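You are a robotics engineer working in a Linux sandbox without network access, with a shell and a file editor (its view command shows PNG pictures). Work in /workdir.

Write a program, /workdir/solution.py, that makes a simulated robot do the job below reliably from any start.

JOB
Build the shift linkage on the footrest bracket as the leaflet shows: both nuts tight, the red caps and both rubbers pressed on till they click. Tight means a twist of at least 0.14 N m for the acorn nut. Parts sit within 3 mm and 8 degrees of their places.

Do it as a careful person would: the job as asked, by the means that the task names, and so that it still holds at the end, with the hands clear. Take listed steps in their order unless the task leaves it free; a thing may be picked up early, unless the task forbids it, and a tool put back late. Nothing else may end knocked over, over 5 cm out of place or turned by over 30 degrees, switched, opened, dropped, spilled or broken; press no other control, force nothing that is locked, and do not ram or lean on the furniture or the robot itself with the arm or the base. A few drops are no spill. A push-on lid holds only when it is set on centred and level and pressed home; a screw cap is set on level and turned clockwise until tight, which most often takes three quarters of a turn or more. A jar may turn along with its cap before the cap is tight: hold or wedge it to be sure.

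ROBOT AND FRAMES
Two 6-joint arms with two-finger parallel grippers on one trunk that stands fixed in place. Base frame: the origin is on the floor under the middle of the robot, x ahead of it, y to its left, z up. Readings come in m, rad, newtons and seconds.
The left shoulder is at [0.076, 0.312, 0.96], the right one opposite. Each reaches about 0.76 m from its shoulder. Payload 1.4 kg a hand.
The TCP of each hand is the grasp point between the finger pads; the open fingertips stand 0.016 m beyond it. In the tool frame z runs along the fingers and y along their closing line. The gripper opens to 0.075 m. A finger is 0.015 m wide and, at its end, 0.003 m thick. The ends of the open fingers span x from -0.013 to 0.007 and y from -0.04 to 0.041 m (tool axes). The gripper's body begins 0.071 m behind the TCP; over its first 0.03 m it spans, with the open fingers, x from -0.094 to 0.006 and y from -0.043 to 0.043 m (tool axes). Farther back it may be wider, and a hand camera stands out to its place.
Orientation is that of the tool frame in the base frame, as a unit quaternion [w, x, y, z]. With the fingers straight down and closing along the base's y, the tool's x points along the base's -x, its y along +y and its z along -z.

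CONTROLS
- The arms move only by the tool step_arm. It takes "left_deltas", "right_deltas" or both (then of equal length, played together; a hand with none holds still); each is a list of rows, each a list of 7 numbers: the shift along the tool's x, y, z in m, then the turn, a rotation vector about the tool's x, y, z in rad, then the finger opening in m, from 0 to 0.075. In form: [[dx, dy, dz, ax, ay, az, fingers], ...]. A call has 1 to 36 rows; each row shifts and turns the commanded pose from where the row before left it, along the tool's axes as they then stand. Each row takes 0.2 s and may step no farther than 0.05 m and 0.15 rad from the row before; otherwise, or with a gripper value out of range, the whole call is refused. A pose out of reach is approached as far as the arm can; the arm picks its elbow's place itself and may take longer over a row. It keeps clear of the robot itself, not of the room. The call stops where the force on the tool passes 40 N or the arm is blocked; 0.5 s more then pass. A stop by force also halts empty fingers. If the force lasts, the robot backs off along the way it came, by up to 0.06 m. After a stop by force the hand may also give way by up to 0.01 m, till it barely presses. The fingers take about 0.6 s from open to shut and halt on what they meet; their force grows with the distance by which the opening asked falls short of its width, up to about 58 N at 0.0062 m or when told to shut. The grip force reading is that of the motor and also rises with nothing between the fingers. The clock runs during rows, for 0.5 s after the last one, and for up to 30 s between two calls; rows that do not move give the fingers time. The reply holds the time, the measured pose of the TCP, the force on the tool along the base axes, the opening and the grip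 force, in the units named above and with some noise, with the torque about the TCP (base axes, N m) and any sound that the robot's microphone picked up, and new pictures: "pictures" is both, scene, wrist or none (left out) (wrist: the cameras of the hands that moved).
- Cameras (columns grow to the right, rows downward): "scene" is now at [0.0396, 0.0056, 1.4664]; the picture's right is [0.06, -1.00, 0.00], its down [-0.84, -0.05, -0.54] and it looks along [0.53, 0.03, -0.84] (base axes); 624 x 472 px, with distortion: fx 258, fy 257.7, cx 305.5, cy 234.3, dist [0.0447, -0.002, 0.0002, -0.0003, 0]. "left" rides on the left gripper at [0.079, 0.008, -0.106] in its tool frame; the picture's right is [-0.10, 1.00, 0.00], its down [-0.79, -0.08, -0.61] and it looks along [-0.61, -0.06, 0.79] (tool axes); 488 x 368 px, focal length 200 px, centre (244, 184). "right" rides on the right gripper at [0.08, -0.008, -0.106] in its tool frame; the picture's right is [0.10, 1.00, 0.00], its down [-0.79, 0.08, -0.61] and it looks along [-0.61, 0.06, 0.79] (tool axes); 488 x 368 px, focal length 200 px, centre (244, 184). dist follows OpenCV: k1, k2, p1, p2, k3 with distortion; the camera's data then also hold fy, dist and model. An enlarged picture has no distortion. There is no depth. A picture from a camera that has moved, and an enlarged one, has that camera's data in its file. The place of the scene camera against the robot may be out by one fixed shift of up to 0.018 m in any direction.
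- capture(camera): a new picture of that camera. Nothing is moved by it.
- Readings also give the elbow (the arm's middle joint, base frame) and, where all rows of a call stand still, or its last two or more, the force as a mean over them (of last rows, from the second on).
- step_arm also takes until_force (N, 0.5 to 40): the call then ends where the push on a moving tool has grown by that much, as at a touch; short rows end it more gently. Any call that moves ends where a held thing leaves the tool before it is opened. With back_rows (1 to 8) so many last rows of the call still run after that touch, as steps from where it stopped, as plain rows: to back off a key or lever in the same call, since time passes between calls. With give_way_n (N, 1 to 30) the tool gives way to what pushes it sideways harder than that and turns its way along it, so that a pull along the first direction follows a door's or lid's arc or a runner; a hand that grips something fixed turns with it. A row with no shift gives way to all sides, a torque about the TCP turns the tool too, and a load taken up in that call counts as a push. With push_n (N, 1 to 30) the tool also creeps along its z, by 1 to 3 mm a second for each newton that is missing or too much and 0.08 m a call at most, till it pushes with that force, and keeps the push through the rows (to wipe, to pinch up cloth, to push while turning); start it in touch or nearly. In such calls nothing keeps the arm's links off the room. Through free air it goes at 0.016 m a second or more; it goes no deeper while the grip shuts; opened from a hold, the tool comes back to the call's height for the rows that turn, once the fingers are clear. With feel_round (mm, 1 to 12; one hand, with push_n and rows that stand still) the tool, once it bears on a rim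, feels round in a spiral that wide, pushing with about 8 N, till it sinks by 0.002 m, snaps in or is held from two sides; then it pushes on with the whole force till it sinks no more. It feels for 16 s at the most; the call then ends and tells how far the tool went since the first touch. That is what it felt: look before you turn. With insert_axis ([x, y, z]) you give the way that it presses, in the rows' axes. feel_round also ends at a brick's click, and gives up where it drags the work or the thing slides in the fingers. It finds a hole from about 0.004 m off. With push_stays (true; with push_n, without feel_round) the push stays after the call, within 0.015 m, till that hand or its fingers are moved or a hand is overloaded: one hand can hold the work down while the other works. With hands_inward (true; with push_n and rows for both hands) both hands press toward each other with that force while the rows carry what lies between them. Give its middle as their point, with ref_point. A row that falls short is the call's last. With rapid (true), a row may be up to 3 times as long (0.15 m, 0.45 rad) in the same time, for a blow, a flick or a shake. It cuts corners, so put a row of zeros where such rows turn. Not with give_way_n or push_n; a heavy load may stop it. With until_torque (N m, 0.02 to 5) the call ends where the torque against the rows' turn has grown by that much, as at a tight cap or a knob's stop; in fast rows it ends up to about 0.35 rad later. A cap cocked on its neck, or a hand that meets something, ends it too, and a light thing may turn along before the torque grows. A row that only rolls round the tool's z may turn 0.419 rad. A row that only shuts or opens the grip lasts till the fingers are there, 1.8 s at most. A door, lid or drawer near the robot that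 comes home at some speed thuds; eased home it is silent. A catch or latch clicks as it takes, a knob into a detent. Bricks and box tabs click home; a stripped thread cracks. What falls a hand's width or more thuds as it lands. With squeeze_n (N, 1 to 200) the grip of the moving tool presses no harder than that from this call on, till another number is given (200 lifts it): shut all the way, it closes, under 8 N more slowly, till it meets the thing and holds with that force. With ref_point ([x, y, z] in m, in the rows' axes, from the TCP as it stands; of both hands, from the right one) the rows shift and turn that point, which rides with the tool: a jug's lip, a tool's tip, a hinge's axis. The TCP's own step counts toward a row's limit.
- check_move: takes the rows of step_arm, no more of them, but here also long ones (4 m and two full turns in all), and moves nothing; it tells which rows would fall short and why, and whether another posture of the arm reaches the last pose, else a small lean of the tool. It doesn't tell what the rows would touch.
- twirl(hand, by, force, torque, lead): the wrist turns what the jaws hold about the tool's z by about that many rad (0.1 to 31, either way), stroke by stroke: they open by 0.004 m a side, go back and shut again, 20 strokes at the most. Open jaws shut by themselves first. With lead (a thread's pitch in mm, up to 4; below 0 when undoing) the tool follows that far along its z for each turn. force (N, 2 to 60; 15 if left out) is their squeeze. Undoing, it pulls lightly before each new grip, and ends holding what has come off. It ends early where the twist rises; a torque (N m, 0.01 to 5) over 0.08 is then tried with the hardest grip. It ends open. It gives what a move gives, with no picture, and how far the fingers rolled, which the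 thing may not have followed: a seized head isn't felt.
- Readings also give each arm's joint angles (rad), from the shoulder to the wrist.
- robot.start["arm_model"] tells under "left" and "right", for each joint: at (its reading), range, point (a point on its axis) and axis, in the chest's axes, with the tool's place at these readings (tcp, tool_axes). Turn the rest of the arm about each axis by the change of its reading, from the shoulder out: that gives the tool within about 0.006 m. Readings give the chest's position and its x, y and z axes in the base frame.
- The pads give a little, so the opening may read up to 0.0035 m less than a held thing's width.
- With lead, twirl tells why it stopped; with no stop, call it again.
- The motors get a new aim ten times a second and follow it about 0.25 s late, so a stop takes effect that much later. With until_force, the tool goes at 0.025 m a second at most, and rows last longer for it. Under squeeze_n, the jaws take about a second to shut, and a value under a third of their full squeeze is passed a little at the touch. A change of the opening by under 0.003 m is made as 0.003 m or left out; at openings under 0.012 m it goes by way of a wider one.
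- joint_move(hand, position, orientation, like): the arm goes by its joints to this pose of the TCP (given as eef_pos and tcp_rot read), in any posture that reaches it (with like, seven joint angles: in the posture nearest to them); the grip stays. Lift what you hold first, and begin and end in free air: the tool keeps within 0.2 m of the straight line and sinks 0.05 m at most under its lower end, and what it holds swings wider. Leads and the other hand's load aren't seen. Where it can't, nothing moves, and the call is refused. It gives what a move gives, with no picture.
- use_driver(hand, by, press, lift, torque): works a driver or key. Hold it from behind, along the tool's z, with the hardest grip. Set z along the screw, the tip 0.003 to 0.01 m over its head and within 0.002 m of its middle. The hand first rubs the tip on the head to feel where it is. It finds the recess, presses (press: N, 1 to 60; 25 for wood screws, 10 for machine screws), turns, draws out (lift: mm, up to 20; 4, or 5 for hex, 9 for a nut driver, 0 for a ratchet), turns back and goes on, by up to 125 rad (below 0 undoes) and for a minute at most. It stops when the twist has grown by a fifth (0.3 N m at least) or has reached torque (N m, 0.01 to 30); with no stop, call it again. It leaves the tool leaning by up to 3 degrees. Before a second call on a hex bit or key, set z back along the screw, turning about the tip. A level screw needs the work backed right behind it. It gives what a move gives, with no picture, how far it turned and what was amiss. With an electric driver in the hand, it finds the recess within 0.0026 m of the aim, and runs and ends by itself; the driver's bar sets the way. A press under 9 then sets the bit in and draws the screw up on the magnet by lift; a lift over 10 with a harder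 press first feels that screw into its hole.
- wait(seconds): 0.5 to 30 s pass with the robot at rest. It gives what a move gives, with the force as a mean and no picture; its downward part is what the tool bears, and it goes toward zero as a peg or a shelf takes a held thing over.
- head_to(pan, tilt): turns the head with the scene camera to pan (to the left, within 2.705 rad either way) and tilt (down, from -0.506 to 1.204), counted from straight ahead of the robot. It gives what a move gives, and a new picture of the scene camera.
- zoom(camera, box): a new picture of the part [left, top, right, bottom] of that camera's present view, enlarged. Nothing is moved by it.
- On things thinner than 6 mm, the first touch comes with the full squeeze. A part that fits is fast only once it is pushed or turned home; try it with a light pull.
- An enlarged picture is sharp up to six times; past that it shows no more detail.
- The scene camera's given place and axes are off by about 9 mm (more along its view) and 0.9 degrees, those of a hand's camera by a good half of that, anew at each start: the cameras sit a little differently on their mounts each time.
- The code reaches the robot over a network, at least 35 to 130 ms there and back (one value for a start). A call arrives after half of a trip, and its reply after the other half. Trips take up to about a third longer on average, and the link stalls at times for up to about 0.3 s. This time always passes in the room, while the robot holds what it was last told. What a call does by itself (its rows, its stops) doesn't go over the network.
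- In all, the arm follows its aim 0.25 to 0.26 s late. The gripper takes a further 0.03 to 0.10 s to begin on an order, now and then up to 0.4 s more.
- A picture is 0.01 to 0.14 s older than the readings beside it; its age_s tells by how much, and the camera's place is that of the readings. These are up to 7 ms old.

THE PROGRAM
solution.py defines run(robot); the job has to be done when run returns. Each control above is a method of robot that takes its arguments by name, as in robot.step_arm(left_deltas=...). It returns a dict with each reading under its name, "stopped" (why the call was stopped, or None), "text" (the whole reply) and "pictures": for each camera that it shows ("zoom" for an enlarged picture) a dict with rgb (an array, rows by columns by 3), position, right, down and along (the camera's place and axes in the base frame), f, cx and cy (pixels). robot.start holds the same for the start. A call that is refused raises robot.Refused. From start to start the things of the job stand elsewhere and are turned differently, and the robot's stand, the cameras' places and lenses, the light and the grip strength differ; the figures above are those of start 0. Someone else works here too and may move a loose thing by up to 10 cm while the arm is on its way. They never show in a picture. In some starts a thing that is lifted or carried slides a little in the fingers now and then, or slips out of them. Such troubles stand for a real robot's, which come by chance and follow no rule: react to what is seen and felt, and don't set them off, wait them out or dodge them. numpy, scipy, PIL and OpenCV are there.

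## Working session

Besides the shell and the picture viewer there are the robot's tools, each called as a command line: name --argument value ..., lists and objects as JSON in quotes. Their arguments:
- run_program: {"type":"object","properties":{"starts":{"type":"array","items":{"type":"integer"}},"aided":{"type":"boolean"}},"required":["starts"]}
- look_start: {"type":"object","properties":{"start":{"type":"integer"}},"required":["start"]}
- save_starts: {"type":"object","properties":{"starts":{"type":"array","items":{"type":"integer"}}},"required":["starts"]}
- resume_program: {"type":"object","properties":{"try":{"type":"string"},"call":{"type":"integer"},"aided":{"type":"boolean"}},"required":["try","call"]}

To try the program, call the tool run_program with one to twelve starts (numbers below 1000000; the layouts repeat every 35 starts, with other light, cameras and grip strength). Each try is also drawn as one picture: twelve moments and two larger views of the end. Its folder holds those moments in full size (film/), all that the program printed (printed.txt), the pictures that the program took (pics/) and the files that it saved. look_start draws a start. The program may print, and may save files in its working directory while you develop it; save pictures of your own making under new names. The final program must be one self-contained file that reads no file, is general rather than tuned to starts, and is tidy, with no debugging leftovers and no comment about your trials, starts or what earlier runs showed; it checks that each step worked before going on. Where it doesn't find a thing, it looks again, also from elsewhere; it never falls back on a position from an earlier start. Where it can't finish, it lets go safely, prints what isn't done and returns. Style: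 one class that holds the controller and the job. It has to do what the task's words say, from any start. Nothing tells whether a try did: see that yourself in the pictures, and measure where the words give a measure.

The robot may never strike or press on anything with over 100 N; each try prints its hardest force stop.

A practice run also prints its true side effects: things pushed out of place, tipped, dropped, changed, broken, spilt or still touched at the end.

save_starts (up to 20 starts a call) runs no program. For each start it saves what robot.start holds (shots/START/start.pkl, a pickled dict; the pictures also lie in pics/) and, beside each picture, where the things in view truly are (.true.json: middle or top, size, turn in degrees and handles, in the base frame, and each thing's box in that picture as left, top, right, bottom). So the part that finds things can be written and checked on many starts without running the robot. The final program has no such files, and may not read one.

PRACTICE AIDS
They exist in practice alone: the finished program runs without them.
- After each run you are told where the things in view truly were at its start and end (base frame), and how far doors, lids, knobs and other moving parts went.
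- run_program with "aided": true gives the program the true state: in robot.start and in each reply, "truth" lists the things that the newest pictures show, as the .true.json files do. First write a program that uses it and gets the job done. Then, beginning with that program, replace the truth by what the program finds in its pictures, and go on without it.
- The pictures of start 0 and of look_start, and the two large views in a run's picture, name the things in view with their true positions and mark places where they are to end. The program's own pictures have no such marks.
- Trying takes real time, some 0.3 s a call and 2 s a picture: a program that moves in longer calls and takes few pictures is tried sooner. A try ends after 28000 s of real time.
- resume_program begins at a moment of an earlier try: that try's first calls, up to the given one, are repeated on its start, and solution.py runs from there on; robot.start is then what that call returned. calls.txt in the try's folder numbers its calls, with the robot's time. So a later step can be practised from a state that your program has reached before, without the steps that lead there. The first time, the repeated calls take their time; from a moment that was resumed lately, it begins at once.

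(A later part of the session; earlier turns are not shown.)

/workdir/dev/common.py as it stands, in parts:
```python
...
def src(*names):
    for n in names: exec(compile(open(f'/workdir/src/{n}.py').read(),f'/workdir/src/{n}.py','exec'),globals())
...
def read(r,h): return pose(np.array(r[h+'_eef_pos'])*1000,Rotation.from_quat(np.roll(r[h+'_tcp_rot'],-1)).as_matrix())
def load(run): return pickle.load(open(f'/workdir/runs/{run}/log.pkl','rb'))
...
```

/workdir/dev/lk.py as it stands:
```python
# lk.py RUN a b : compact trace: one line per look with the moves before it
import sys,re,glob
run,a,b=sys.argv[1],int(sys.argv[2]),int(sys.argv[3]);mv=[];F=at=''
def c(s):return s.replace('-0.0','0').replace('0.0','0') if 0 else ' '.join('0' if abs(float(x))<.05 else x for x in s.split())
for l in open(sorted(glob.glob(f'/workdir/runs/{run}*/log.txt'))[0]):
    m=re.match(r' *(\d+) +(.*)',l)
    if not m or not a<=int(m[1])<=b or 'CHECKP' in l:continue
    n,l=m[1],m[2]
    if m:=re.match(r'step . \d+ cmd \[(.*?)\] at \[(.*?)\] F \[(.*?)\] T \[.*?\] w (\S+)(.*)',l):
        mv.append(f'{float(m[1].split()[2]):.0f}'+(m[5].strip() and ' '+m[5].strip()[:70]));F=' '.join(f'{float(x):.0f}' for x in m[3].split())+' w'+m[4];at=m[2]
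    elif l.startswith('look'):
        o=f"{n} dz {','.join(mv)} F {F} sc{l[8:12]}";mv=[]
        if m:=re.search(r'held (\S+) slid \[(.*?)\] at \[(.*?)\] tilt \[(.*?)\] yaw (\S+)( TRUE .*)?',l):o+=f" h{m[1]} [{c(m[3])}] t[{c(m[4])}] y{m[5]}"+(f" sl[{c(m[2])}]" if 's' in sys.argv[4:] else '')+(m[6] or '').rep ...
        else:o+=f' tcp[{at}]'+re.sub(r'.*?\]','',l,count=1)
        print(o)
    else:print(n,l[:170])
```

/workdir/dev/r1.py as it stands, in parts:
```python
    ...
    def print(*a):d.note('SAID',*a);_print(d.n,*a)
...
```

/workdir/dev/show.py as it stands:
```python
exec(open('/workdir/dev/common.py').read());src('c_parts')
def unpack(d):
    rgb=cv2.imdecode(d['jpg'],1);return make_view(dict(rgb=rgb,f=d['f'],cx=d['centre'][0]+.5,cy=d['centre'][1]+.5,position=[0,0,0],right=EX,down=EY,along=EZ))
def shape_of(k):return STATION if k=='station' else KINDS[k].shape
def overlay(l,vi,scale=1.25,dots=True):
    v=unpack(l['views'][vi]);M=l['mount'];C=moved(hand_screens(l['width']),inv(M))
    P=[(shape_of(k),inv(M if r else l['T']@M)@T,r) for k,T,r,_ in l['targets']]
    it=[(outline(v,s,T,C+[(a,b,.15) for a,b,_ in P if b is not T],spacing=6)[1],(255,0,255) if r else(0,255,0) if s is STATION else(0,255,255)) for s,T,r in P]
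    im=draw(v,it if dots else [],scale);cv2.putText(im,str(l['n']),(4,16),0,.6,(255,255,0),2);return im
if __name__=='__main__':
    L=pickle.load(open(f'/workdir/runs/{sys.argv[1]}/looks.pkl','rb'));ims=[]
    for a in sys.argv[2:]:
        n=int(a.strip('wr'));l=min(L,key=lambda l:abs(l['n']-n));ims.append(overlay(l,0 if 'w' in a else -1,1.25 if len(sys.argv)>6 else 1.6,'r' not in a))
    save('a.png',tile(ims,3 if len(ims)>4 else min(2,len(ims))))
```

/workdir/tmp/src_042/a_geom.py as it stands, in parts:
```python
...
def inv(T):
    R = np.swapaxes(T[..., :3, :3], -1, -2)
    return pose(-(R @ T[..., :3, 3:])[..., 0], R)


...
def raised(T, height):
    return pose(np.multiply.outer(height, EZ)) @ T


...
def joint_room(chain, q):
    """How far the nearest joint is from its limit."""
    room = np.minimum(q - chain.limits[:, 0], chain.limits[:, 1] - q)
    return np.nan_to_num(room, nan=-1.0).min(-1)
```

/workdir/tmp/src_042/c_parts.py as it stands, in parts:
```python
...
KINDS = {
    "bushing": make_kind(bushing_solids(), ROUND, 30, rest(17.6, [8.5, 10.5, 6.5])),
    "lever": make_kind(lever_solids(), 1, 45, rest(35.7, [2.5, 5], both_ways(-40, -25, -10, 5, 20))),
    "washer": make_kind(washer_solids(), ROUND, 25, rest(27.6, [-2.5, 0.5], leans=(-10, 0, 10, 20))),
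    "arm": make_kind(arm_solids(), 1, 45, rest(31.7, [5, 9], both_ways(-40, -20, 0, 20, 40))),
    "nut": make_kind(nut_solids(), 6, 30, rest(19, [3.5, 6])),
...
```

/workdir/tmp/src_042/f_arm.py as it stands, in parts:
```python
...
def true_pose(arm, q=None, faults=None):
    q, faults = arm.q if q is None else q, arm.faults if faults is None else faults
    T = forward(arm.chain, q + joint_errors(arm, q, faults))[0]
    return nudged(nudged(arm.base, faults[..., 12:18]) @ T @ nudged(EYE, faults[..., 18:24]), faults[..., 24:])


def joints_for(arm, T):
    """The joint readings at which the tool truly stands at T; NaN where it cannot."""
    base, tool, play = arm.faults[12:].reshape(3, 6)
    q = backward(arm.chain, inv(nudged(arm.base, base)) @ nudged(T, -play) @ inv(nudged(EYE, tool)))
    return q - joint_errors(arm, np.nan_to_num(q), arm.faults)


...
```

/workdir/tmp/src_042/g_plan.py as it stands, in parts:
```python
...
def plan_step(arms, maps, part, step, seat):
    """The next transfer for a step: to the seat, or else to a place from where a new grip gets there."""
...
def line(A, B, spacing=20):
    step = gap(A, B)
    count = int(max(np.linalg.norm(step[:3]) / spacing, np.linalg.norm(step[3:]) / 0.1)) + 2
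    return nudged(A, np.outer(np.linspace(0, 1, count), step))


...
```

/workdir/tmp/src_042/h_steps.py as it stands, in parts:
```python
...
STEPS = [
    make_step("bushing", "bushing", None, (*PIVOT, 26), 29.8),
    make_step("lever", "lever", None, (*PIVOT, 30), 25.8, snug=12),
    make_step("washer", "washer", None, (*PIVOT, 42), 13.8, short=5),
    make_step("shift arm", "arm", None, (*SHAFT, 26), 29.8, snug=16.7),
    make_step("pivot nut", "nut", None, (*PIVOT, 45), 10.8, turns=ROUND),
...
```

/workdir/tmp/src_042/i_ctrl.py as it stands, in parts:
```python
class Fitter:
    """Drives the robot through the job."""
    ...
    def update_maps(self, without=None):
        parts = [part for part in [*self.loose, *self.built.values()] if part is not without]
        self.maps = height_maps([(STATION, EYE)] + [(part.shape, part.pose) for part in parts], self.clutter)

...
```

```bash
cd /workdir; awk '$1>=560 && $1<=790' runs/042_start2/log.txt | grep "PICK\|SAID\|PLACE\|held" | sed -e 's/built.*lv [-0-9.]*//' | cut -c1-220 | head -24; cat > tmp/t3.py <<'E'
exec(open('/workdir/dev/common.py').read());src('c_parts','e_find','f_arm','g_plan','h_steps','i_ctrl')
def fitter(run,key):
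    st=pickle.load(open(f'/workdir/runs/{run}/checks.pkl','rb'))[str(key)][1];F=Fitter.__new__(Fitter);F.__dict__.update(st)
    for p in [*F.loose,*F.built.values(),*[a.held for a in F.arms if a.held]]:
        p.shape=KINDS[p.kind].shape
        if p.way is not None:p.way=min(KINDS[p.kind].rests,key=lambda w:abs(w.pose-p.way.pose).sum())
    F.update_maps();return F
E

```

```text
 569 PICK nut right cost 0.44 direct from [97.0 -393.6 -4.0] z [-0.2 1.7 -9.8] x [0.9 -9.8 -1.7] place z [1.2 1.2 -9.8] x [-7.0 -7.0 -1.7] open 34
 600     look sc 0.66/276 d [-0.9 1.0 -0.1 -0.0 -0.1 0.1] aim -10.9  held 0.67 slid [-0.3 0.3 -0.0 0.0 -1.9 0.4] at [90.3 -391.7 10.5] tilt [1.0 -1.7] yaw 34.4 TRUE [92.0 -394.0 20.0] t1 y215.0
 600 PLACE shaft nut
 600 SAID shaft nut: the right arm finds no free way
 603     look sc 0.62/329 d [0.3 0.1 0.5 0.0 0.1 0.1] aim 0.0  held 0.62 slid [-0.0 0.3 -1.2 -0.5 -0.4 -0.0] at [96.7 -391.6 28.0] tilt [0.4 -0.2] yaw 35.6 TRUE [98.0 -394.0 36.0] t0 y216.0
 610     look sc 0.69/234 d [-0.1 0.2 -0.2 0.0 -0.0 0.0] aim 2.1  held 0.67 slid [0.2 0.4 -0.6 -0.5 1.1 0.4] at [94.9 -395.1 3.1] tilt [0.1 1.5] yaw 35.1 TRUE [97.0 -397.0 12.0] t0 y215.0
 614     look sc 0.64/256 d [-0.0 0.2 -0.0 0.1 0.1 0.0] aim 6.3  held 0.72 slid [0.4 0.3 -0.5 -0.4 1.9 0.4] at [97.2 -394.4 5.9] tilt [-0.2 0.9] yaw 35.0 TRUE [98.0 -396.0 15.0] t1 y215.0
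 617     look sc 0.63/258 d [0.3 0.0 -0.2 0.0 -0.0 -0.0] aim 6.0  held 0.72 slid [0.5 0.3 -0.4 -0.4 2.5 0.1] at [96.5 -394.4 5.5] tilt [-0.2 1.2] yaw 35.7 TRUE [98.0 -397.0 15.0] t1 y216.0
 620     look sc 0.65/272 d [0.0 0.5 0.3 0.1 -0.1 0.0] aim 6.0  held 0.69 slid [0.5 0.3 -0.4 -0.3 2.4 -0.1] at [97.4 -394.1 6.2] tilt [-0.2 -0.3] yaw 35.8 TRUE [98.0 -396.0 15.0] t3 y216.0
 623     look sc 0.65/253 d [0.5 0.0 0.2 0.1 0.1 -0.0] aim 10.4  held 0.67 slid [-0.1 0.4 -0.1 -0.3 -0.9 0.1] at [98.2 -393.1 0.6] tilt [-0.1 -3.5] yaw 35.5 TRUE [99.0 -396.0 10.0] t3 y216.0
 627     look sc 0.42/197 d [-0.1 -0.0 0.1 0.1 -0.0 0.1] aim 7.7  held 0.64 slid [-0.3 0.5 0.1 -0.3 -1.8 -0.0] at [96.7 -393.7 -3.8] tilt [0.1 -1.3] yaw 35.5 TRUE [98.0 -398.0 6.0] t0 y215.0
 630     look sc 0.56/171 d [0.2 -0.4 -0.6 -0.0 0.1 -0.1] aim 7.8  held 0.64 slid [-0.3 0.5 0.1 -0.2 -2.0 -0.0] at [97.5 -394.4 -4.3] tilt [0.0 -0.1] yaw 35.6 TRUE [99.0 -398.0 6.0] t2 y216.0
 642 PICK nut right cost 1.06 direct from [100.6 -397.4 -3.8] z [-0.1 1.7 -9.8] x [0.8 -9.8 -1.7] place z [1.2 1.2 -9.8] x [-7.0 -7.0 -1.7] open 34
 687     look sc 0.63/277 d [-0.1 0.4 0.3 0.0 -0.2 0.2] aim -11.0  held 0.71 slid [-0.7 0.3 -1.0 0.0 -2.2 -0.1] at [96.1 -396.0 16.2] tilt [0.9 -2.1] yaw 35.5 TRUE [97.0 -399.0 25.0] t1 y216.0
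 687 PLACE shaft nut
 687 SAID shaft nut: the right arm finds no free way
 690     look sc 0.59/319 d [0.2 1.0 0.6 0.0 -0.0 0.2] aim 0.0  held 0.58 slid [-0.1 0.4 -1.6 -0.1 1.3 -1.4] at [101.3 -396.5 30.5] tilt [-0.5 1.2] yaw 36.6 TRUE [102.0 -399.0 39.0] t0 y215.0
 694     look sc 0.67/246 d [0.1 0.3 -0.3 0.0 0.1 -0.1] aim 7.7  held 0.66 slid [0.2 0.3 -1.5 -0.2 2.4 -1.2] at [101.5 -398.1 6.6] tilt [-0.1 1.0] yaw 34.6 TRUE [102.0 -400.0 16.0] t1 y214.0
 697     look sc 0.64/251 d [-0.4 -0.2 -0.2 0.0 0.0 0.1] aim 7.5  held 0.69 slid [0.3 0.3 -1.5 -0.3 2.9 -1.0] at [101.2 -398.0 6.4] tilt [-0.1 1.3] yaw 34.3 TRUE [102.0 -400.0 15.0] t2 y213.0
 700     look sc 0.65/253 d [1.0 -1.0 -0.3 0.1 0.0 -0.0] aim 6.7  held 0.71 slid [0.3 0.3 -1.5 -0.4 3.0 -0.9] at [102.0 -396.9 5.7] tilt [0.1 -0.1] yaw 34.7 TRUE [102.0 -400.0 15.0] t3 y214.0
 703     look sc 0.61/217 d [-0.1 0.8 0.2 0.0 0.0 -0.1] aim 6.5  held 0.60 slid [0.3 0.4 -1.6 -0.5 3.2 -0.2] at [99.3 -398.1 -2.8] tilt [0.3 0.1] yaw 33.8 TRUE [100.0 -400.0 6.0] t3 y214.0
 707     look sc 0.63/226 d [-0.3 0.5 -0.2 0.0 -0.1 0.0] aim 6.5  held 0.61 slid [-0.1 0.6 -1.3 -0.3 0.7 -0.2] at [99.1 -397.4 -3.4] tilt [0.3 -2.4] yaw 34.3 TRUE [100.0 -400.0 6.0] t3 y214.0
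 710     look sc 0.64/181 d [-0.2 -0.9 -0.6 0.0 0.1 0.0] aim 6.0  held 0.61 slid [-0.4 0.5 -1.2 -0.3 -1.0 -0.0] at [101.1 -400.2 -4.4] tilt [0.3 -2.2] yaw 34.4 TRUE [103.0 -404.0 6.0] t1 y214.0
 713     look sc 0.56/154 d [-0.1 -0.4 -0.5 0.0 0.1 -0.1] aim 5.7  held 0.60 slid [-0.5 0.5 -1.1 -0.3 -1.6 -0.2] at [102.4 -397.2 -4.1] tilt [-0.2 -0.5] yaw 34.9 TRUE [103.0 -400.0 6.0] t1 y215.0
```

```bash
cd /workdir; cat > tmp/t4.py <<'E'
exec(open('/workdir/tmp/t3.py').read())
F=fitter('042_start2',600);arm=F.arms[1];step=STEPS[5]
print(arm.q,true_pose(arm)[:3,3],arm.chain.limits.T)
G=fitter('042_start2','shaft nut');part=min([p for p in G.loose if p.kind=='nut'],key=lambda p:1);G.update_maps(without=part);plan=plan_step(G.arms,G.maps,part,step,step.seat)
goal=raised(plan.goal,step.rise)@inv(arm.held.pose)
for nm,T in(('up',true_pose(arm)),('down',goal),('planned',raised(plan.place,step.rise)),('place',plan.place)):
    for h in (0,25,50,80):
        p=joints_for(arm,line(T,raised(T,h)));print(nm,h,joint_room(arm.chain,p).min().round(2),p[-1])
E
OMP_NUM_THREADS=1 python3 tmp/t4.py
```

```text
[ 0.09  1.11  0.95  1.09  1.38 -1.49] [  91.02 -392.61   30.55] [[-2.58 -1.54  0.03 -1.54  0.03 -2.06]
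 [ 3.02  2.06  3.05  1.54  3.11  2.06]]
up 0 0.44 [ 0.09  1.11  0.95  1.09  1.38 -1.49]
up 25 0.37 [ 0.09  1.07  0.91  1.16  1.38 -1.49]
up 50 0.3 [ 0.09  1.05  0.86  1.24  1.38 -1.5 ]
up 80 0.19 [ 0.09  1.03  0.77  1.35  1.38 -1.5 ]
down 0 -1.0 [ 0.68   nan   nan   nan  1.53 -0.04]
down 25 -1.0 [ 0.68   nan   nan   nan  1.53 -0.04]
down 50 -1.0 [ 0.68   nan   nan   nan  1.53 -0.04]
down 80 -1.0 [ 0.68   nan   nan   nan  1.53 -0.04]
planned 0 0.31 [ 0.68  1.16  0.57  1.22  1.53 -0.03]
planned 25 0.17 [ 0.68  1.2   0.39  1.36  1.53 -0.03]
planned 50 -1.0 [ 0.68   nan   nan   nan  1.53 -0.03]
planned 80 -1.0 [ 0.68   nan   nan   nan  1.53 -0.03]
place 0 0.43 [ 0.68  1.17  0.68  1.1   1.53 -0.03]
place 25 0.34 [ 0.68  1.16  0.59  1.2   1.53 -0.03]
place 50 0.21 [ 0.68  1.18  0.45  1.32  1.53 -0.03]
place 80 -1.0 [ 0.68   nan   nan   nan  1.53 -0.03]
```

```bash
cd /workdir; cat dev/q3.py; python3 dev/lk.py 042_start8 1290 1350 s | sed -e 's/built.*lv [-0-9.]*//' | cut -c1-200; python3 dev/lk.py 042_start5 1425 1590 s | sed -e 's/built.*lv [-0-9.]*//' | cut -c1-170
```

```text
exec(open('/workdir/dev/show.py').read().split("if __name__")[0]);src('e_find','f_arm','g_plan','h_steps','i_ctrl')
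def squashed(shape, M):
    N = np.linalg.inv(M)
    solids = [Record(**{**vars(s), "faces": s.faces @ N}) for s in shape.solids]
    return Record(**{**vars(shape), "solids": solids, "points": shape.points @ M.T,'normals':tuple(n@N for n in shape.normals)})
for d in sorted(glob.glob('/workdir/runs/042*/looks.pkl'))[int(sys.argv[1])::2]:
    L=pickle.load(open(d,'rb'));seen={}
    for i,l in enumerate(L):
        H=[t for t in l['targets'] if t[2]]
        if not H or H[0][0] not in('peg rubber','toe rubber','cap'):continue
        k,P,_,sc=H[0];seen[k]=seen.get(k,0)+1
        if seen[k]!=3:continue
        V=[unpack(v) for v in l['views']];scr=hand_screens(l['width']);y=P[1,:3];x=np.cross(y,EZ);o=[]
        for s,b in ((1,1),(.96,1),(.93,1),(.9,1),(.87,1),(.93,1.04),(.9,1.05),(.9,1.1)):
            M=np.eye(3)+(s-1)*np.outer(y,y)+(b-1)*np.outer(x,x);best=0
            for dy in(-1,0,1):
                t=target(squashed(KINDS[k].shape,M),pose([0,dy,0])@P,spread((.5,1,.5),(.01,.03,.02)),True);match(V,l['T'],spread(0,0),l['mount'],[t],scr,(6,4,2,2))
                if t.score>best:best,Y=t.score,t.pose[1,3]
            o.append(f'{best:.2f}({Y:4.1f})')
        print(d.split('/')[-2][4:],l['n'],k[:3],f"w{l['width']:.1f} {sc:.2f}({P[1,3]:.1f})",*o,flush=True)
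1297 dz -0,2,1,2,1,1 F 1 1 -1 w30.0/16 sc0.46 h0.42 [18.9 96.0 108.3] t[0.2 0.5] y14.6 sl[-0.1 -0.8 0.8 0 -0.2 0.3] T [19 102 153] t0 y196
1305 dz 1,-4,-1,-0,-0,2 F 1 1 0 w30.0/16 sc0.78 h0.41 [21.6 96.9 108.2] t[0.1 0.4] y14.6 sl[-0.1 -0.8 0.8 0 -0.2 0.3] T [20 104 152] t0 y196
1308 dz -3 F -2 -3 -0 w30.0/16 sc0.54 h0.42 [23.2 96.8 108.7] t[0.1 0.4] y14.3 sl[-0.1 -0.8 0.8 0 -0.2 0.3] T [21 104 153] t0 y196
1311 dz -3 F -1 -1 0 w30.0/16 sc0.76 h0.41 [20.9 99.8 106.2] t[-0.1 0.2] y14.4 sl[-0.1 -0.8 0.8 0 -0.2 0.3] T [20 106 151] t0 y196
1314 dz -2 F 2 1 -1 w30.0/16 sc0.72 h0.41 [21.1 100.1 106.3] t[-0.1 -0.1] y14.4 sl[-0.1 -0.8 0.8 0 -0.2 0.3] T [20 106 150] t1 y196
1317 dz -9 F 1 0 3 w30.0/16 sc0.74 h0.42 [19.6 100.1 104.3] t[-0.1 0.1] y14.4 sl[-0.1 -0.8 0.8 0 -0.2 0.3] T [19 106 150] t1 y196
1320 dz -9 F -1 -0 2 w30.0/16 sc0.80 h0.41 [20.3 99.9 104.1] t[0 0.1] y14.3 sl[-0.1 -0.8 0.8 0 -0.2 0.3] T [19 106 150] t1 y196
1323 dz -9 F -0 -2 3 w30.0/16 sc0.54 h0.41 [19.6 101.3 103.2] t[0 0] y14.5 sl[-0.1 -0.8 0.8 0 -0.2 0.3] T [19 106 150] t1 y196
1323 TAP 4 True
1326 dz -7 F -0 -0 4 w30.0/16 sc0.58 h0.39 [20.4 101.4 103.5] t[-0.2 -0.4] y14.2 sl[-0.1 -0.8 0.8 0 -0.2 0.3] T [19 106 150] t1 y196
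1329 dz -28 F 2 2 5 w30.0/16 sc0.53 h0.39 [19.3 101.5 102.4] t[-0.2 -0.2] y14.3 sl[-0.1 -0.8 0.8 0 -0.2 0.3] T [19 106 150] t1 y196
1332 dz -28 F -0 -2 9 w30.0/16 sc0.57 h0.39 [19.6 101.6 100.2] t[0 -0.1] y14.4 sl[-0.1 -0.8 0.8 0 -0.2 0.3] T [19 106 150] t1 y196
1335 dz -28 F 2 2 11 w30.0/16 sc0.83 h0.42 [20.8 100.6 98.3] t[0.2 0.5] y15.0 sl[-0.5 -1.1 1.1 0.1 -0.1 0.2] T [19 106 150] t0 y197
1338 dz -28 F -0 0 15 w30.0/16 sc0.74 h0.36 [18.0 105.8 96.0] t[0.1 0.1] y15.4 sl[-0.5 -1.1 1.1 0.1 -0.1 0.2] T [19 106 150] t0 y197
1341 dz -28 F 2 2 17 w29.7/16 sc0.58 h0.40 [18.6 99.8 92.2] t[1.7 1.1] y16.0 sl[-1.7 -1.1 0.4 0.4 1.1 0] T [18 106 150] t0 y199
1342 SAID peg rubber: the robot refused: row 1 steps farther than a row can; nothing moved
1345 dz -202 right hand out of reach, approached as far as the arm can: row 9 (row  F 0 1 3 w29.7/16 sc0.00 h0.31 [24.5 107.4 128.1] t[4.9 16.1] y15.8 sl[-10.2 -1.4 6.5 0.6 -5.5 -0.5] T [21 114 145] t
1347 SAID peg rubber: the peg rubber has slipped out of the fingers
1348 PRESS peg rubber
1425 dz  F  sc0.66 h0.54 [-75.1 -290.0 32.4] t[-29.3 49.3] y-163.5 sl[-0.1 0.7 0.1 0 -0.8 -0.5] T [-85 -270 31] t90 y-60
1425 PLACE toe rubber
1428 dz 159 F -0 0 1 w19.8/13 sc0.74 h0.34 [70.5 16.3 107.0] t[0.6 -3.9] y105.5 sl[-0.5 0.9 1.4 0 -4.5 -0.3] T [72 15 128] t0 y-71
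1436 dz -24,2,2,2,1,1 F -6 -2 -1 w19.8/13 sc0.77 h0.33 [71.0 6.3 79.9] t[-0.1 0.5] y105.4 sl[-0.5 0.9 1.4 0 -4.5 -0.3] T [72 7 101] t5 y-71
1440 dz 1,0 F -2 0 -0 w19.8/13 sc0.75 h0.32 [69.6 5.8 80.4] t[-0.2 0.4] y105.3 sl[-0.5 0.9 1.4 0 -4.5 -0.3] T [71 6 102] t5 y-71
1443 dz -3 F 1 1 0 w19.8/12 sc0.74 h0.33 [69.9 6.2 79.3] t[-0.4 0.3] y105.3 sl[-0.5 0.9 1.4 0 -4.5 -0.3] T [71 7 101] t5 y-71
1446 dz -3 F 3 1 -1 w19.8/12 sc0.75 h0.32 [70.7 7.1 78.8] t[-0.6 -0.3] y105.0 sl[-0.5 0.9 1.4 0 -4.5 -0.3] T [71 7 100] t4 y-72
1449 dz -2 F 1 0 1 w19.8/13 sc0.78 h0.32 [70.6 7.2 78.7] t[-1.0 -0.5] y105.0 sl[-0.5 0.9 1.4 0 -4.5 -0.3] T [71 7 100] t4 y-72
1452 dz -7 F -4 -2 1 w19.8/13 sc0.77 h0.31 [67.7 4.8 78.2] t[0.1 0.3] y104.9 sl[-0.5 0.9 1.4 0 -4.5 -0.3] T [69 5 100] t4 y-72
1455 dz -7 F 3 -0 1 w19.8/12 sc0.75 h0.31 [67.9 5.2 77.9] t[0.5 0.5] y104.7 sl[-0.5 0.9 1.4 0 -4.5 -0.3] T [69 6 99] t5 y-72
1455 TAP 4 False
1459 dz 10,6 F 1 0 0 w19.8/12 sc0.76 h0.38 [68.3 5.5 77.9] t[-0.2 2.4] y104.8 sl[-0.3 0.9 0.6 0 -1.9 -0.2] T [69 6 99] t4 y-72
1465 dz 3,4,1,1 F -1 1 0 w21.5/18 sc0.76 h0.47 [67.4 9.5 81.6] t[-0.2 1.2] y104.8 sl[-0.4 0.1 0.7 0.2 -0.9 0] T [68 9 103] t2 y-71
1470 dz -0,-1,-1 F 4 2 0 w21.5/18 sc0.74 h0.46 [68.5 7.8 81.5] t[-0.3 -0.3] y104.4 sl[-0.4 0.1 0.7 0.2 -0.9 0] T [69 7 103] t1 y-72
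1473 dz 0 F -0 0 1 w21.5/17 sc0.77 h0.43 [68.6 7.1 81.0] t[-0.1 -0.2] y104.4 sl[-0.4 0.1 0.7 0.2 -0.9 0] T [69 6 102] t0 y-72
1476 dz -2 F 0 -0 -2 w21.5/18 sc0.76 h0.45 [69.1 7.2 81.4] t[-0.2 -0.3] y104.4 sl[-0.4 0.1 0.7 0.2 -0.9 0] T [69 6 103] t0 y-72
1479 dz -2 F -4 -2 0 w21.5/18 sc0.77 h0.43 [69.9 6.9 82.1] t[-0.3 -0.2] y104.8 sl[-0.4 0.1 0.7 0.2 -0.9 0] T [70 6 103] t1 y-71
1482 dz -7 F 1 1 2 w21.5/18 sc0.74 h0.42 [68.8 5.9 77.4] t[0.2 0.2] y104.4 sl[-0.4 0.1 0.7 0.2 -0.9 0] T [69 5 98] t1 y-72
1485 dz -2 F 1 0 1 w21.5/18 sc0.74 h0.42 [68.9 6.1 77.3] t[0.2 0.1] y104.3 sl[-0.4 0.1 0.7 0.2 -0.9 0] T [69 5 98] t1 y-72
1488 dz -7 F -4 -0 1 w21.5/18 sc0.75 h0.44 [68.9 6.2 77.3] t[0.2 0] y104.3 sl[-0.4 0.1 0.7 0.2 -0.9 0] T [69 5 98] t1 y-72
1491 dz -7 F 0 -1 3 w21.5/18 sc0.74 h0.40 [68.9 6.2 77.3] t[0.3 0.1] y104.3 sl[-0.4 0.1 0.7 0.2 -0.9 0] T [69 5 98] t1 y-72
1494 dz -7 F -3 -1 3 w21.5/18 sc0.74 h0.41 [69.0 6.3 77.2] t[0.4 0.2] y104.4 sl[-0.4 0.1 0.7 0.2 -0.9 0] T [69 5 98] t1 y-72
1497 dz -7 F 2 -0 4 w21.5/18 sc0.75 h0.42 [69.3 6.8 77.0] t[0.3 0] y104.4 sl[-0.4 0.1 0.7 0.2 -0.9 0] T [70 6 98] t1 y-72
1500 dz -7 F 1 1 5 w21.5/18 sc0.71 h0.41 [69.3 6.7 76.9] t[0 -0.2] y104.2 sl[-0.4 0.1 0.7 0.2 -0.9 0] T [70 6 98] t0 y-72
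1500 TAP 7 False
1504 dz 35,7 F -2 -1 -1 w21.5/18 sc0.76 h0.43 [68.2 4.8 77.7] t[0.5 0.8] y104.5 sl[-0.2 0.1 0.4 0.2 -0.7 0] T [68 5 99] t1 y-72
1510 dz 4,3,2,-1 F 1 0 0 w21.5/18 sc0.77 h0.38 [69.4 7.0 80.4] t[-0.3 0.2] y104.4 sl[-0.6 0.1 1.5 0.2 -0.7 0] T [70 6 102] t1 y-72
1513 dz -2 F 0 0 0 w21.5/18 sc0.75 h0.38 [68.3 6.3 77.6] t[-0.1 0.3] y104.3 sl[-0.6 0.1 1.5 0.2 -0.7 0] T [69 5 99] t1 y-72
1516 dz -2 F 2 0 0 w21.5/18 sc0.75 h0.36 [69.0 7.3 77.0] t[-0.4 -0.1] y104.3 sl[-0.6 0.1 1.5 0.2 -0.7 0] T [69 6 98] t1 y-72
1519 dz -2 F 0 0 -0 w21.5/18 sc0.76 h0.38 [69.2 7.6 77.1] t[-0.5 -0.1] y104.3 sl[-0.6 0.1 1.5 0.2 -0.7 0] T [70 6 98] t1 y-72
1522 dz -7 F -4 -1 1 w21.5/17 sc0.74 h0.38 [69.1 7.4 76.8] t[-0.4 -0.1] y104.3 sl[-0.6 0.1 1.5 0.2 -0.7 0] T [69 6 98] t1 y-72
1525 dz -7 F -4 -2 2 w21.5/18 sc0.73 h0.38 [68.9 7.7 76.6] t[-0.2 0] y104.3 sl[-0.6 0.1 1.5 0.2 -0.7 0] T [69 6 98] t1 y-72
1528 dz -7 F 0 -0 3 w21.5/18 sc0.74 h0.37 [68.8 7.6 76.3] t[-0.1 0.1] y104.2 sl[-0.6 0.1 1.5 0.2 -0.7 0] T [69 6 98] t1 y-72
1531 dz -7 F 1 1 2 w21.5/17 sc0.73 h0.38 [68.6 7.6 75.5] t[-0.2 0] y104.4 sl[-0.6 0.1 1.5 0.2 -0.7 0] T [69 6 97] t0 y-72
1531 TAP 5 False
1535 dz 24,10 F 1 1 -2 w21.5/17 sc0.73 h0.41 [67.2 5.6 77.0] t[0 0] y105.0 sl[-0.2 0.1 0.4 0.3 -0.8 0] T [67 5 98] t0 y-71
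1541 dz 5,4,-7,-4 F -1 -0 0 w21.5/18 sc0.77 h0.38 [69.7 5.5 81.9] t[0 0] y104.8 sl[0.2 0.1 -0.7 0.3 -0.8 0] T [70 6 103] t1 y-71
1547 dz -0,0,2,2 F 4 2 -0 w21.5/18 sc0.77 h0.36 [68.7 5.3 79.3] t[0.2 0.1] y104.8 sl[0.2 0.1 -0.7 0.3 -0.8 0] T [69 6 101] t1 y-71
1551 dz 2,3 F -2 -1 -1 w21.5/18 sc0.76 h0.36 [69.1 6.5 82.5] t[0.1 0] y104.8 sl[0.2 0.1 -0.7 0.3 -0.8 0] T [69 7 104] t1 y-71
1554 dz -2 F -3 -2 0 w21.5/18 sc0.76 h0.37 [69.2 6.0 80.0] t[-0.1 0.1] y104.5 sl[0.2 0.1 -0.7 0.3 -0.8 0] T [69 7 101] t1 y-72
1557 dz -2 F 3 1 -0 w21.5/17 sc0.75 h0.37 [68.7 8.2 80.5] t[-0.4 -0.1] y104.6 sl[0.2 0.1 -0.7 0.3 -0.8 0] T [68 9 102] t1 y-71
1560 dz -2 F 2 -0 1 w21.5/18 sc0.73 h0.36 [68.0 8.1 78.3] t[-0.3 -0.1] y104.6 sl[0.2 0.1 -0.7 0.3 -0.8 0] T [68 9 100] t1 y-71
1563 dz -2 F -1 -1 -1 w21.5/18 sc0.75 h0.35 [67.4 7.5 76.8] t[-0.2 0] y104.6 sl[0.2 0.1 -0.7 0.3 -0.8 0] T [67 8 98] t1 y-71
1566 dz -7 F -4 -1 1 w21.5/18 sc0.74 h0.36 [68.2 6.3 74.5] t[-0.3 0.4] y104.5 sl[0.2 0.1 -0.7 0.3 -0.8 0] T [68 7 96] t1 y-72
1566 TAP 5 True
1569 dz -7 F 3 0 -0 w21.5/18 sc0.70 h0.36 [68.1 6.3 67.7] t[-0.2 0.3] y104.1 sl[0.2 0.1 -0.7 0.3 -0.8 0] T [68 7 89] t1 y-72
1572 dz -7 F 4 1 -1 w21.5/17 sc0.66 h0.35 [68.5 5.9 59.5] t[-0.3 0.3] y104.1 sl[0.2 0.1 -0.7 0.3 -0.8 0] T [68 7 81] t1 y-72
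1575 dz -7 F -3 -1 1 w21.5/18 sc0.64 h0.37 [68.3 5.8 52.9] t[-0.3 0.2] y104.2 sl[0.2 0.1 -0.7 0.3 -0.8 0] T [68 7 74] t1 y-72
1578 dz -3 F -2 -0 0 w21.5/18 sc0.66 h0.36 [68.1 5.7 48.4] t[-0.2 0.2] y104.1 sl[0.2 0.1 -0.7 0.3 -0.8 0] T [68 7 70] t1 y-72
1583 dz -1,0,40 F -4 -0 -0 w30.4/0 sc0.73 tcp[67.0 -3.8 104.9] aim -12.1 
1583 BUILT toe rubber 0.31 [0.2 0.4 7.3 -0.0 0.0 106.6] False
1585 PRESS toe rubber
1588 dz 510,16,-134 F -1 0 -1 w0.6/0 sc0.78 tcp[65.3 5.7 130.2] aim 0.0 
```

```bash
cd /workdir; for r in 9 11; do grep -B9 -A3 -m1 "slipped" runs/042_start$r/log.txt | grep -v CHECK | sed -e 's/built.*lv [-0-9.]*//' | cut -c1-330; grep -A9 -m1 "slipped" runs/042_start$r/log.txt | grep "TRUTH\|SURVEY"| cut -c1-300; echo; done; grep -l "left the tool" runs/*/log.txt runs/old*/*/log.txt 2>/dev/null
```

```text
 300 step r 1 cmd [1.3 -0.1 -7.7] at [1.2 -201.4 21.2] F [-1.3 -0.9 0.3] T [0.01 0.02 0.01] w 47.0/0   
 301 step r 1 cmd [1.3 0.3 -0.1] at [4.4 -200.2 21.3] F [2.0 1.6 0.1] T [-0.02  0.03  0.01] w 47.0/0   
 303     look sc 0.67/687 d [-0.0 0.2 -0.6 0.1 0.0 -0.0] aim -0.7  arm 0.54 at [6.2 -201.2 -1.0] -8.1
 304 step r 3 cmd [0.0 0.0 0.0] at [3.7 -200.8 20.1] F [-0.6 0.5 0.3] T [ 0.03 -0.02  0.03] w 31.1/41 {'squeeze_n': 45}  
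 306     look sc 0.67/688 d [-0.1 0.2 -0.0 -0.0 -0.1 -0.0] aim -1.5  arm 0.52 at [6.5 -200.8 -1.1] -7.2
 307 step r 5 cmd [-0.8 0.3 25.0] at [-0.3 -201.3 36.1] F [0.8 0.1 -0.5] T [ 0.   -0.02 -0.05] w 31.1/40   
 309     look sc 0.68/784 d [-0.1 -0.4 -0.3 -0.0 0.1 0.0] aim -10.5  held 0.56 slid [0.2 0.3 -0.1 0.0 0.4 -0.9] at [2.1 -202.0 14.6] tilt [1.4 0.8] yaw -7.2 TRUE [-18.0 -199.0 32.0] t1 y-7.0
 309 PLACE shift arm
 310 step r 9 cmd [-14.9 99.5 62.7] at [1.1 -123.7 107.1] F [-0.1 -0.3 0.2] T [-0.01  0.   -0.01] w 0.0/13  stopped in row 6 (right hand): the held thing left the tool; the commanded pose is now the measured one stopped in row 6 (right hand): the held thing left the tool; the commanded pose is now the measured one
 310 SAID shift arm: the arm has slipped out of the fingers
 311 step r 30 cmd [-378.9 -350.7 155.3] at [-288.2 -534.9 262.4] F [0.7 -0.1 0.0] T [-0.02 -0.01 -0.01] w 0.0/13   
 319 SURVEY rod 1.04 cap 1.87 cap 1.49 peg 1.64 t0.32 toe 1.63 t0.29 nut 1.44 nut 1.36 arm 1.00(9mm)
 319 SURVEY rod 1.04 cap 1.87 cap 1.49 peg 1.64 t0.32 toe 1.63 t0.29 nut 1.44 nut 1.36 arm 1.00(9mm)
 319 TRUTH lev[10.0 29.0 54.0]t1 was[-5.0 40.0 44.0]t1 arm[4.0 -182.0 13.0]t90

 182 step l 2 cmd [-0.8 -0.4 -10.8] at [53.2 189.6 20.5] F [0.4 0.2 0.6] T [-0.04  0.    0.03] w 50.4/0   
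 183 step l 1 cmd [-1.4 0.8 -1.0] at [52.7 190.1 19.3] F [2.3 0.7 0.0] T [0.03 0.02 0.04] w 50.4/0   
 185     look sc 0.79/457 d [-0.3 -0.2 -0.5 -0.4 0.1 -0.2] aim 3.1 built 0.00 lever 0.67 at [51.3 189.5 -0.2] 119.5
 186 step l 3 cmd [0.0 0.0 0.0] at [50.7 189.0 18.6] F [-0.6 -0.1 0.9] T [ 0.06 -0.02 -0.01] w 34.5/40 {'squeeze_n': 45}  
 188     look sc 0.81/460 d [0.6 0.1 0.4 0.2 -0.1 0.2] aim 2.9 built 0.00 lever 0.67 at [51.5 188.8 -0.2] 119.9
 189 step l 6 cmd [2.5 0.9 24.8] at [48.3 188.9 33.3] F [1.0 0.5 -2.1] T [ 0.02 -0.01 -0.02] w 35.4/0   
 191     look sc 0.70/558 d [0.6 0.0 -1.1 -0.1 0.2 -0.2] aim -7.8 built 0.00 held 0.34 slid [1.0 0.5 2.4 0.3 -0.1 -2.2] at [47.7 187.2 10.8] tilt [1.2 0.3] yaw 121.8 TRUE [47.0 204.0 24.0] t0 y122.0
 191 PLACE lever
 192 step l 30 cmd [79.3 -120.6 71.0] at [50.9 188.5 39.4] F [-3.3 -1.6 -0.4] T [-0.02 -0.01  0.03] w 7.5/0  stopped in row 1 (left hand): the held thing left the tool; the commanded pose is now the measured one stopped in row 1 (left hand): the held thing left the tool; the commanded pose is now the measured one
 192 SAID lever: the lever has slipped out of the fingers
 193 step l 19 cmd [-167.7 219.9 230.0] at [-230.4 306.7 256.2] F [0.0 0.4 -0.1] T [-0.02  0.   -0.02] w 0.0/0   
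 201 SURVEY rod 0.99 was 1.17 cap 1.79 cap 1.79 peg 1.58 t0.44 arm 1.46 toe 1.48 t0.26 nut 1.47 nut 1.38 lev 1.49
 201 SURVEY rod 0.99 was 1.17 cap 1.79 cap 1.79 peg 1.58 t0.44 arm 1.46 toe 1.48 t0.26 nut 1.47 nut 1.38 lev 1.49
 201 TRUTH bus[-5.0 40.0 34.0]t0

runs/034_start1/log.txt
runs/042_start11/log.txt
runs/042_start8/log.txt
runs/042_start9/log.txt
```

```bash
cd /workdir; grep -B7 -A2 -m1 "left the tool" runs/034_start1/log.txt | grep -v CHECK | sed -e 's/built.*lv [-0-9.]*//' | cut -c1-230; for d in runs/04[12]*/; do echo -n "$d "; grep -c "held" $d/log.txt | tr '\n' ' '; grep -o "slid \[[^]]*\]" $d/log.txt | python3 -c "
import sys,numpy as np
A=np.array([l[6:-2].split() for l in sys.stdin],float);print(np.percentile(abs(A[:,2]),[50,90,99]).round(1),np.percentile(abs(A[:,4]),[50,90,99]).round(1))"; done
```

```text
 527 step l 10 cmd [-9.1 0.8 0.3] at [-8.3 45.7 72.3] F [-2.4 0.5 -0.4] T [ 0.05  0.02 -0.02] w 29.9/0   
 528 step l 1 cmd [1.2 -1.6 0.1] at [-6.1 45.5 72.6] F [-1.6 1.6 0.4] T [ 0.   -0.04  0.01] w 29.9/0   
 529 step l 1 cmd [-0.3 -1.6 -0.1] at [-5.7 42.9 72.7] F [1.5 -0.4 0.0] T [ 0.01  0.03 -0.02] w 29.9/0   
 530 step l 10 cmd [1.0 -5.2 -0.4] at [-2.4 44.2 71.5] F [1.4 -1.2 1.3] T [ 0.   -0.07  0.03] w 9.3/19 {'until_torque': 0.14, 'squeeze_n': 20}  
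 531 step l 10 cmd [-6.6 -0.1 0.3] at [-8.5 42.1 73.0] F [-0.8 0.0 -0.9] T [ 0.   -0.01 -0.01] w 30.4/0   
 532 step l 1 cmd [1.1 0.8 -0.5] at [-8.6 42.3 72.9] F [-0.1 -0.2 -0.9] T [ 0.04 -0.01 -0.02] w 30.4/0   
 533 step l 1 cmd [1.3 0.6 -0.4] at [-7.1 43.6 71.6] F [-0.8 1.0 0.8] T [-0.03 -0.01 -0.01] w 30.4/0   
 534 step l 10 cmd [2.6 -5.6 -0.3] at [0.9 48.4 70.6] F [-0.2 1.9 1.1] T [ 0.   -0.04 -0.03] w 0.0/45 {'until_torque': 0.14, 'squeeze_n': 20} stopped in row 10 (left hand): the held thing left the tool; the commanded pose is now t
 535 step l 2 cmd [0.2 -0.3 -0.0] at [2.2 48.3 70.8] F [0.9 -0.6 0.3] T [0.   0.01 0.01] w 0.0/45 {'squeeze_n': 45}  
 536 step l 2 cmd [0.0 0.0 0.0] at [1.2 48.7 70.2] F [0.8 0.3 0.6] T [0.   0.   0.01] w 0.0/44   
runs/041_start0/ 292 [0.6 2.7 7.7] [ 0.9  5.6 10.5]
runs/041_start2/ 107 [0.2 0.6 0.7] [0.2 0.9 1.7]
runs/041_start3/ 187 [0.3 1.  1.6] [0.6 2.4 2.8]
runs/041_start5/ 73 [0.3 0.6 0.6] [0.6 1.3 1.3]
runs/042_start10/ 158 [0.4 1.7 2. ] [0.8 1.3 2.7]
runs/042_start11/ 183 [0.1 1.2 1.5] [0.5 5.3 7. ]
runs/042_start2/ 186 [0.2 1.2 2.8] [0.6 2.5 3.2]
runs/042_start4/ 138 [0.9 2.9 5. ] [2.5 5.8 8.2]
runs/042_start5/ 201 [0.4 0.9 1.5] [0.6 3.4 4.5]
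runs/042_start6/ 98 [0.5 3.  5.2] [0.2 4.1 5.9]
runs/042_start8/ 193 [0.3 0.9 1.3] [0.7 1.9 5.3]
runs/042_start9/ 42 [0.2 0.3 0.4] [0.6 1.3 1.3]
```

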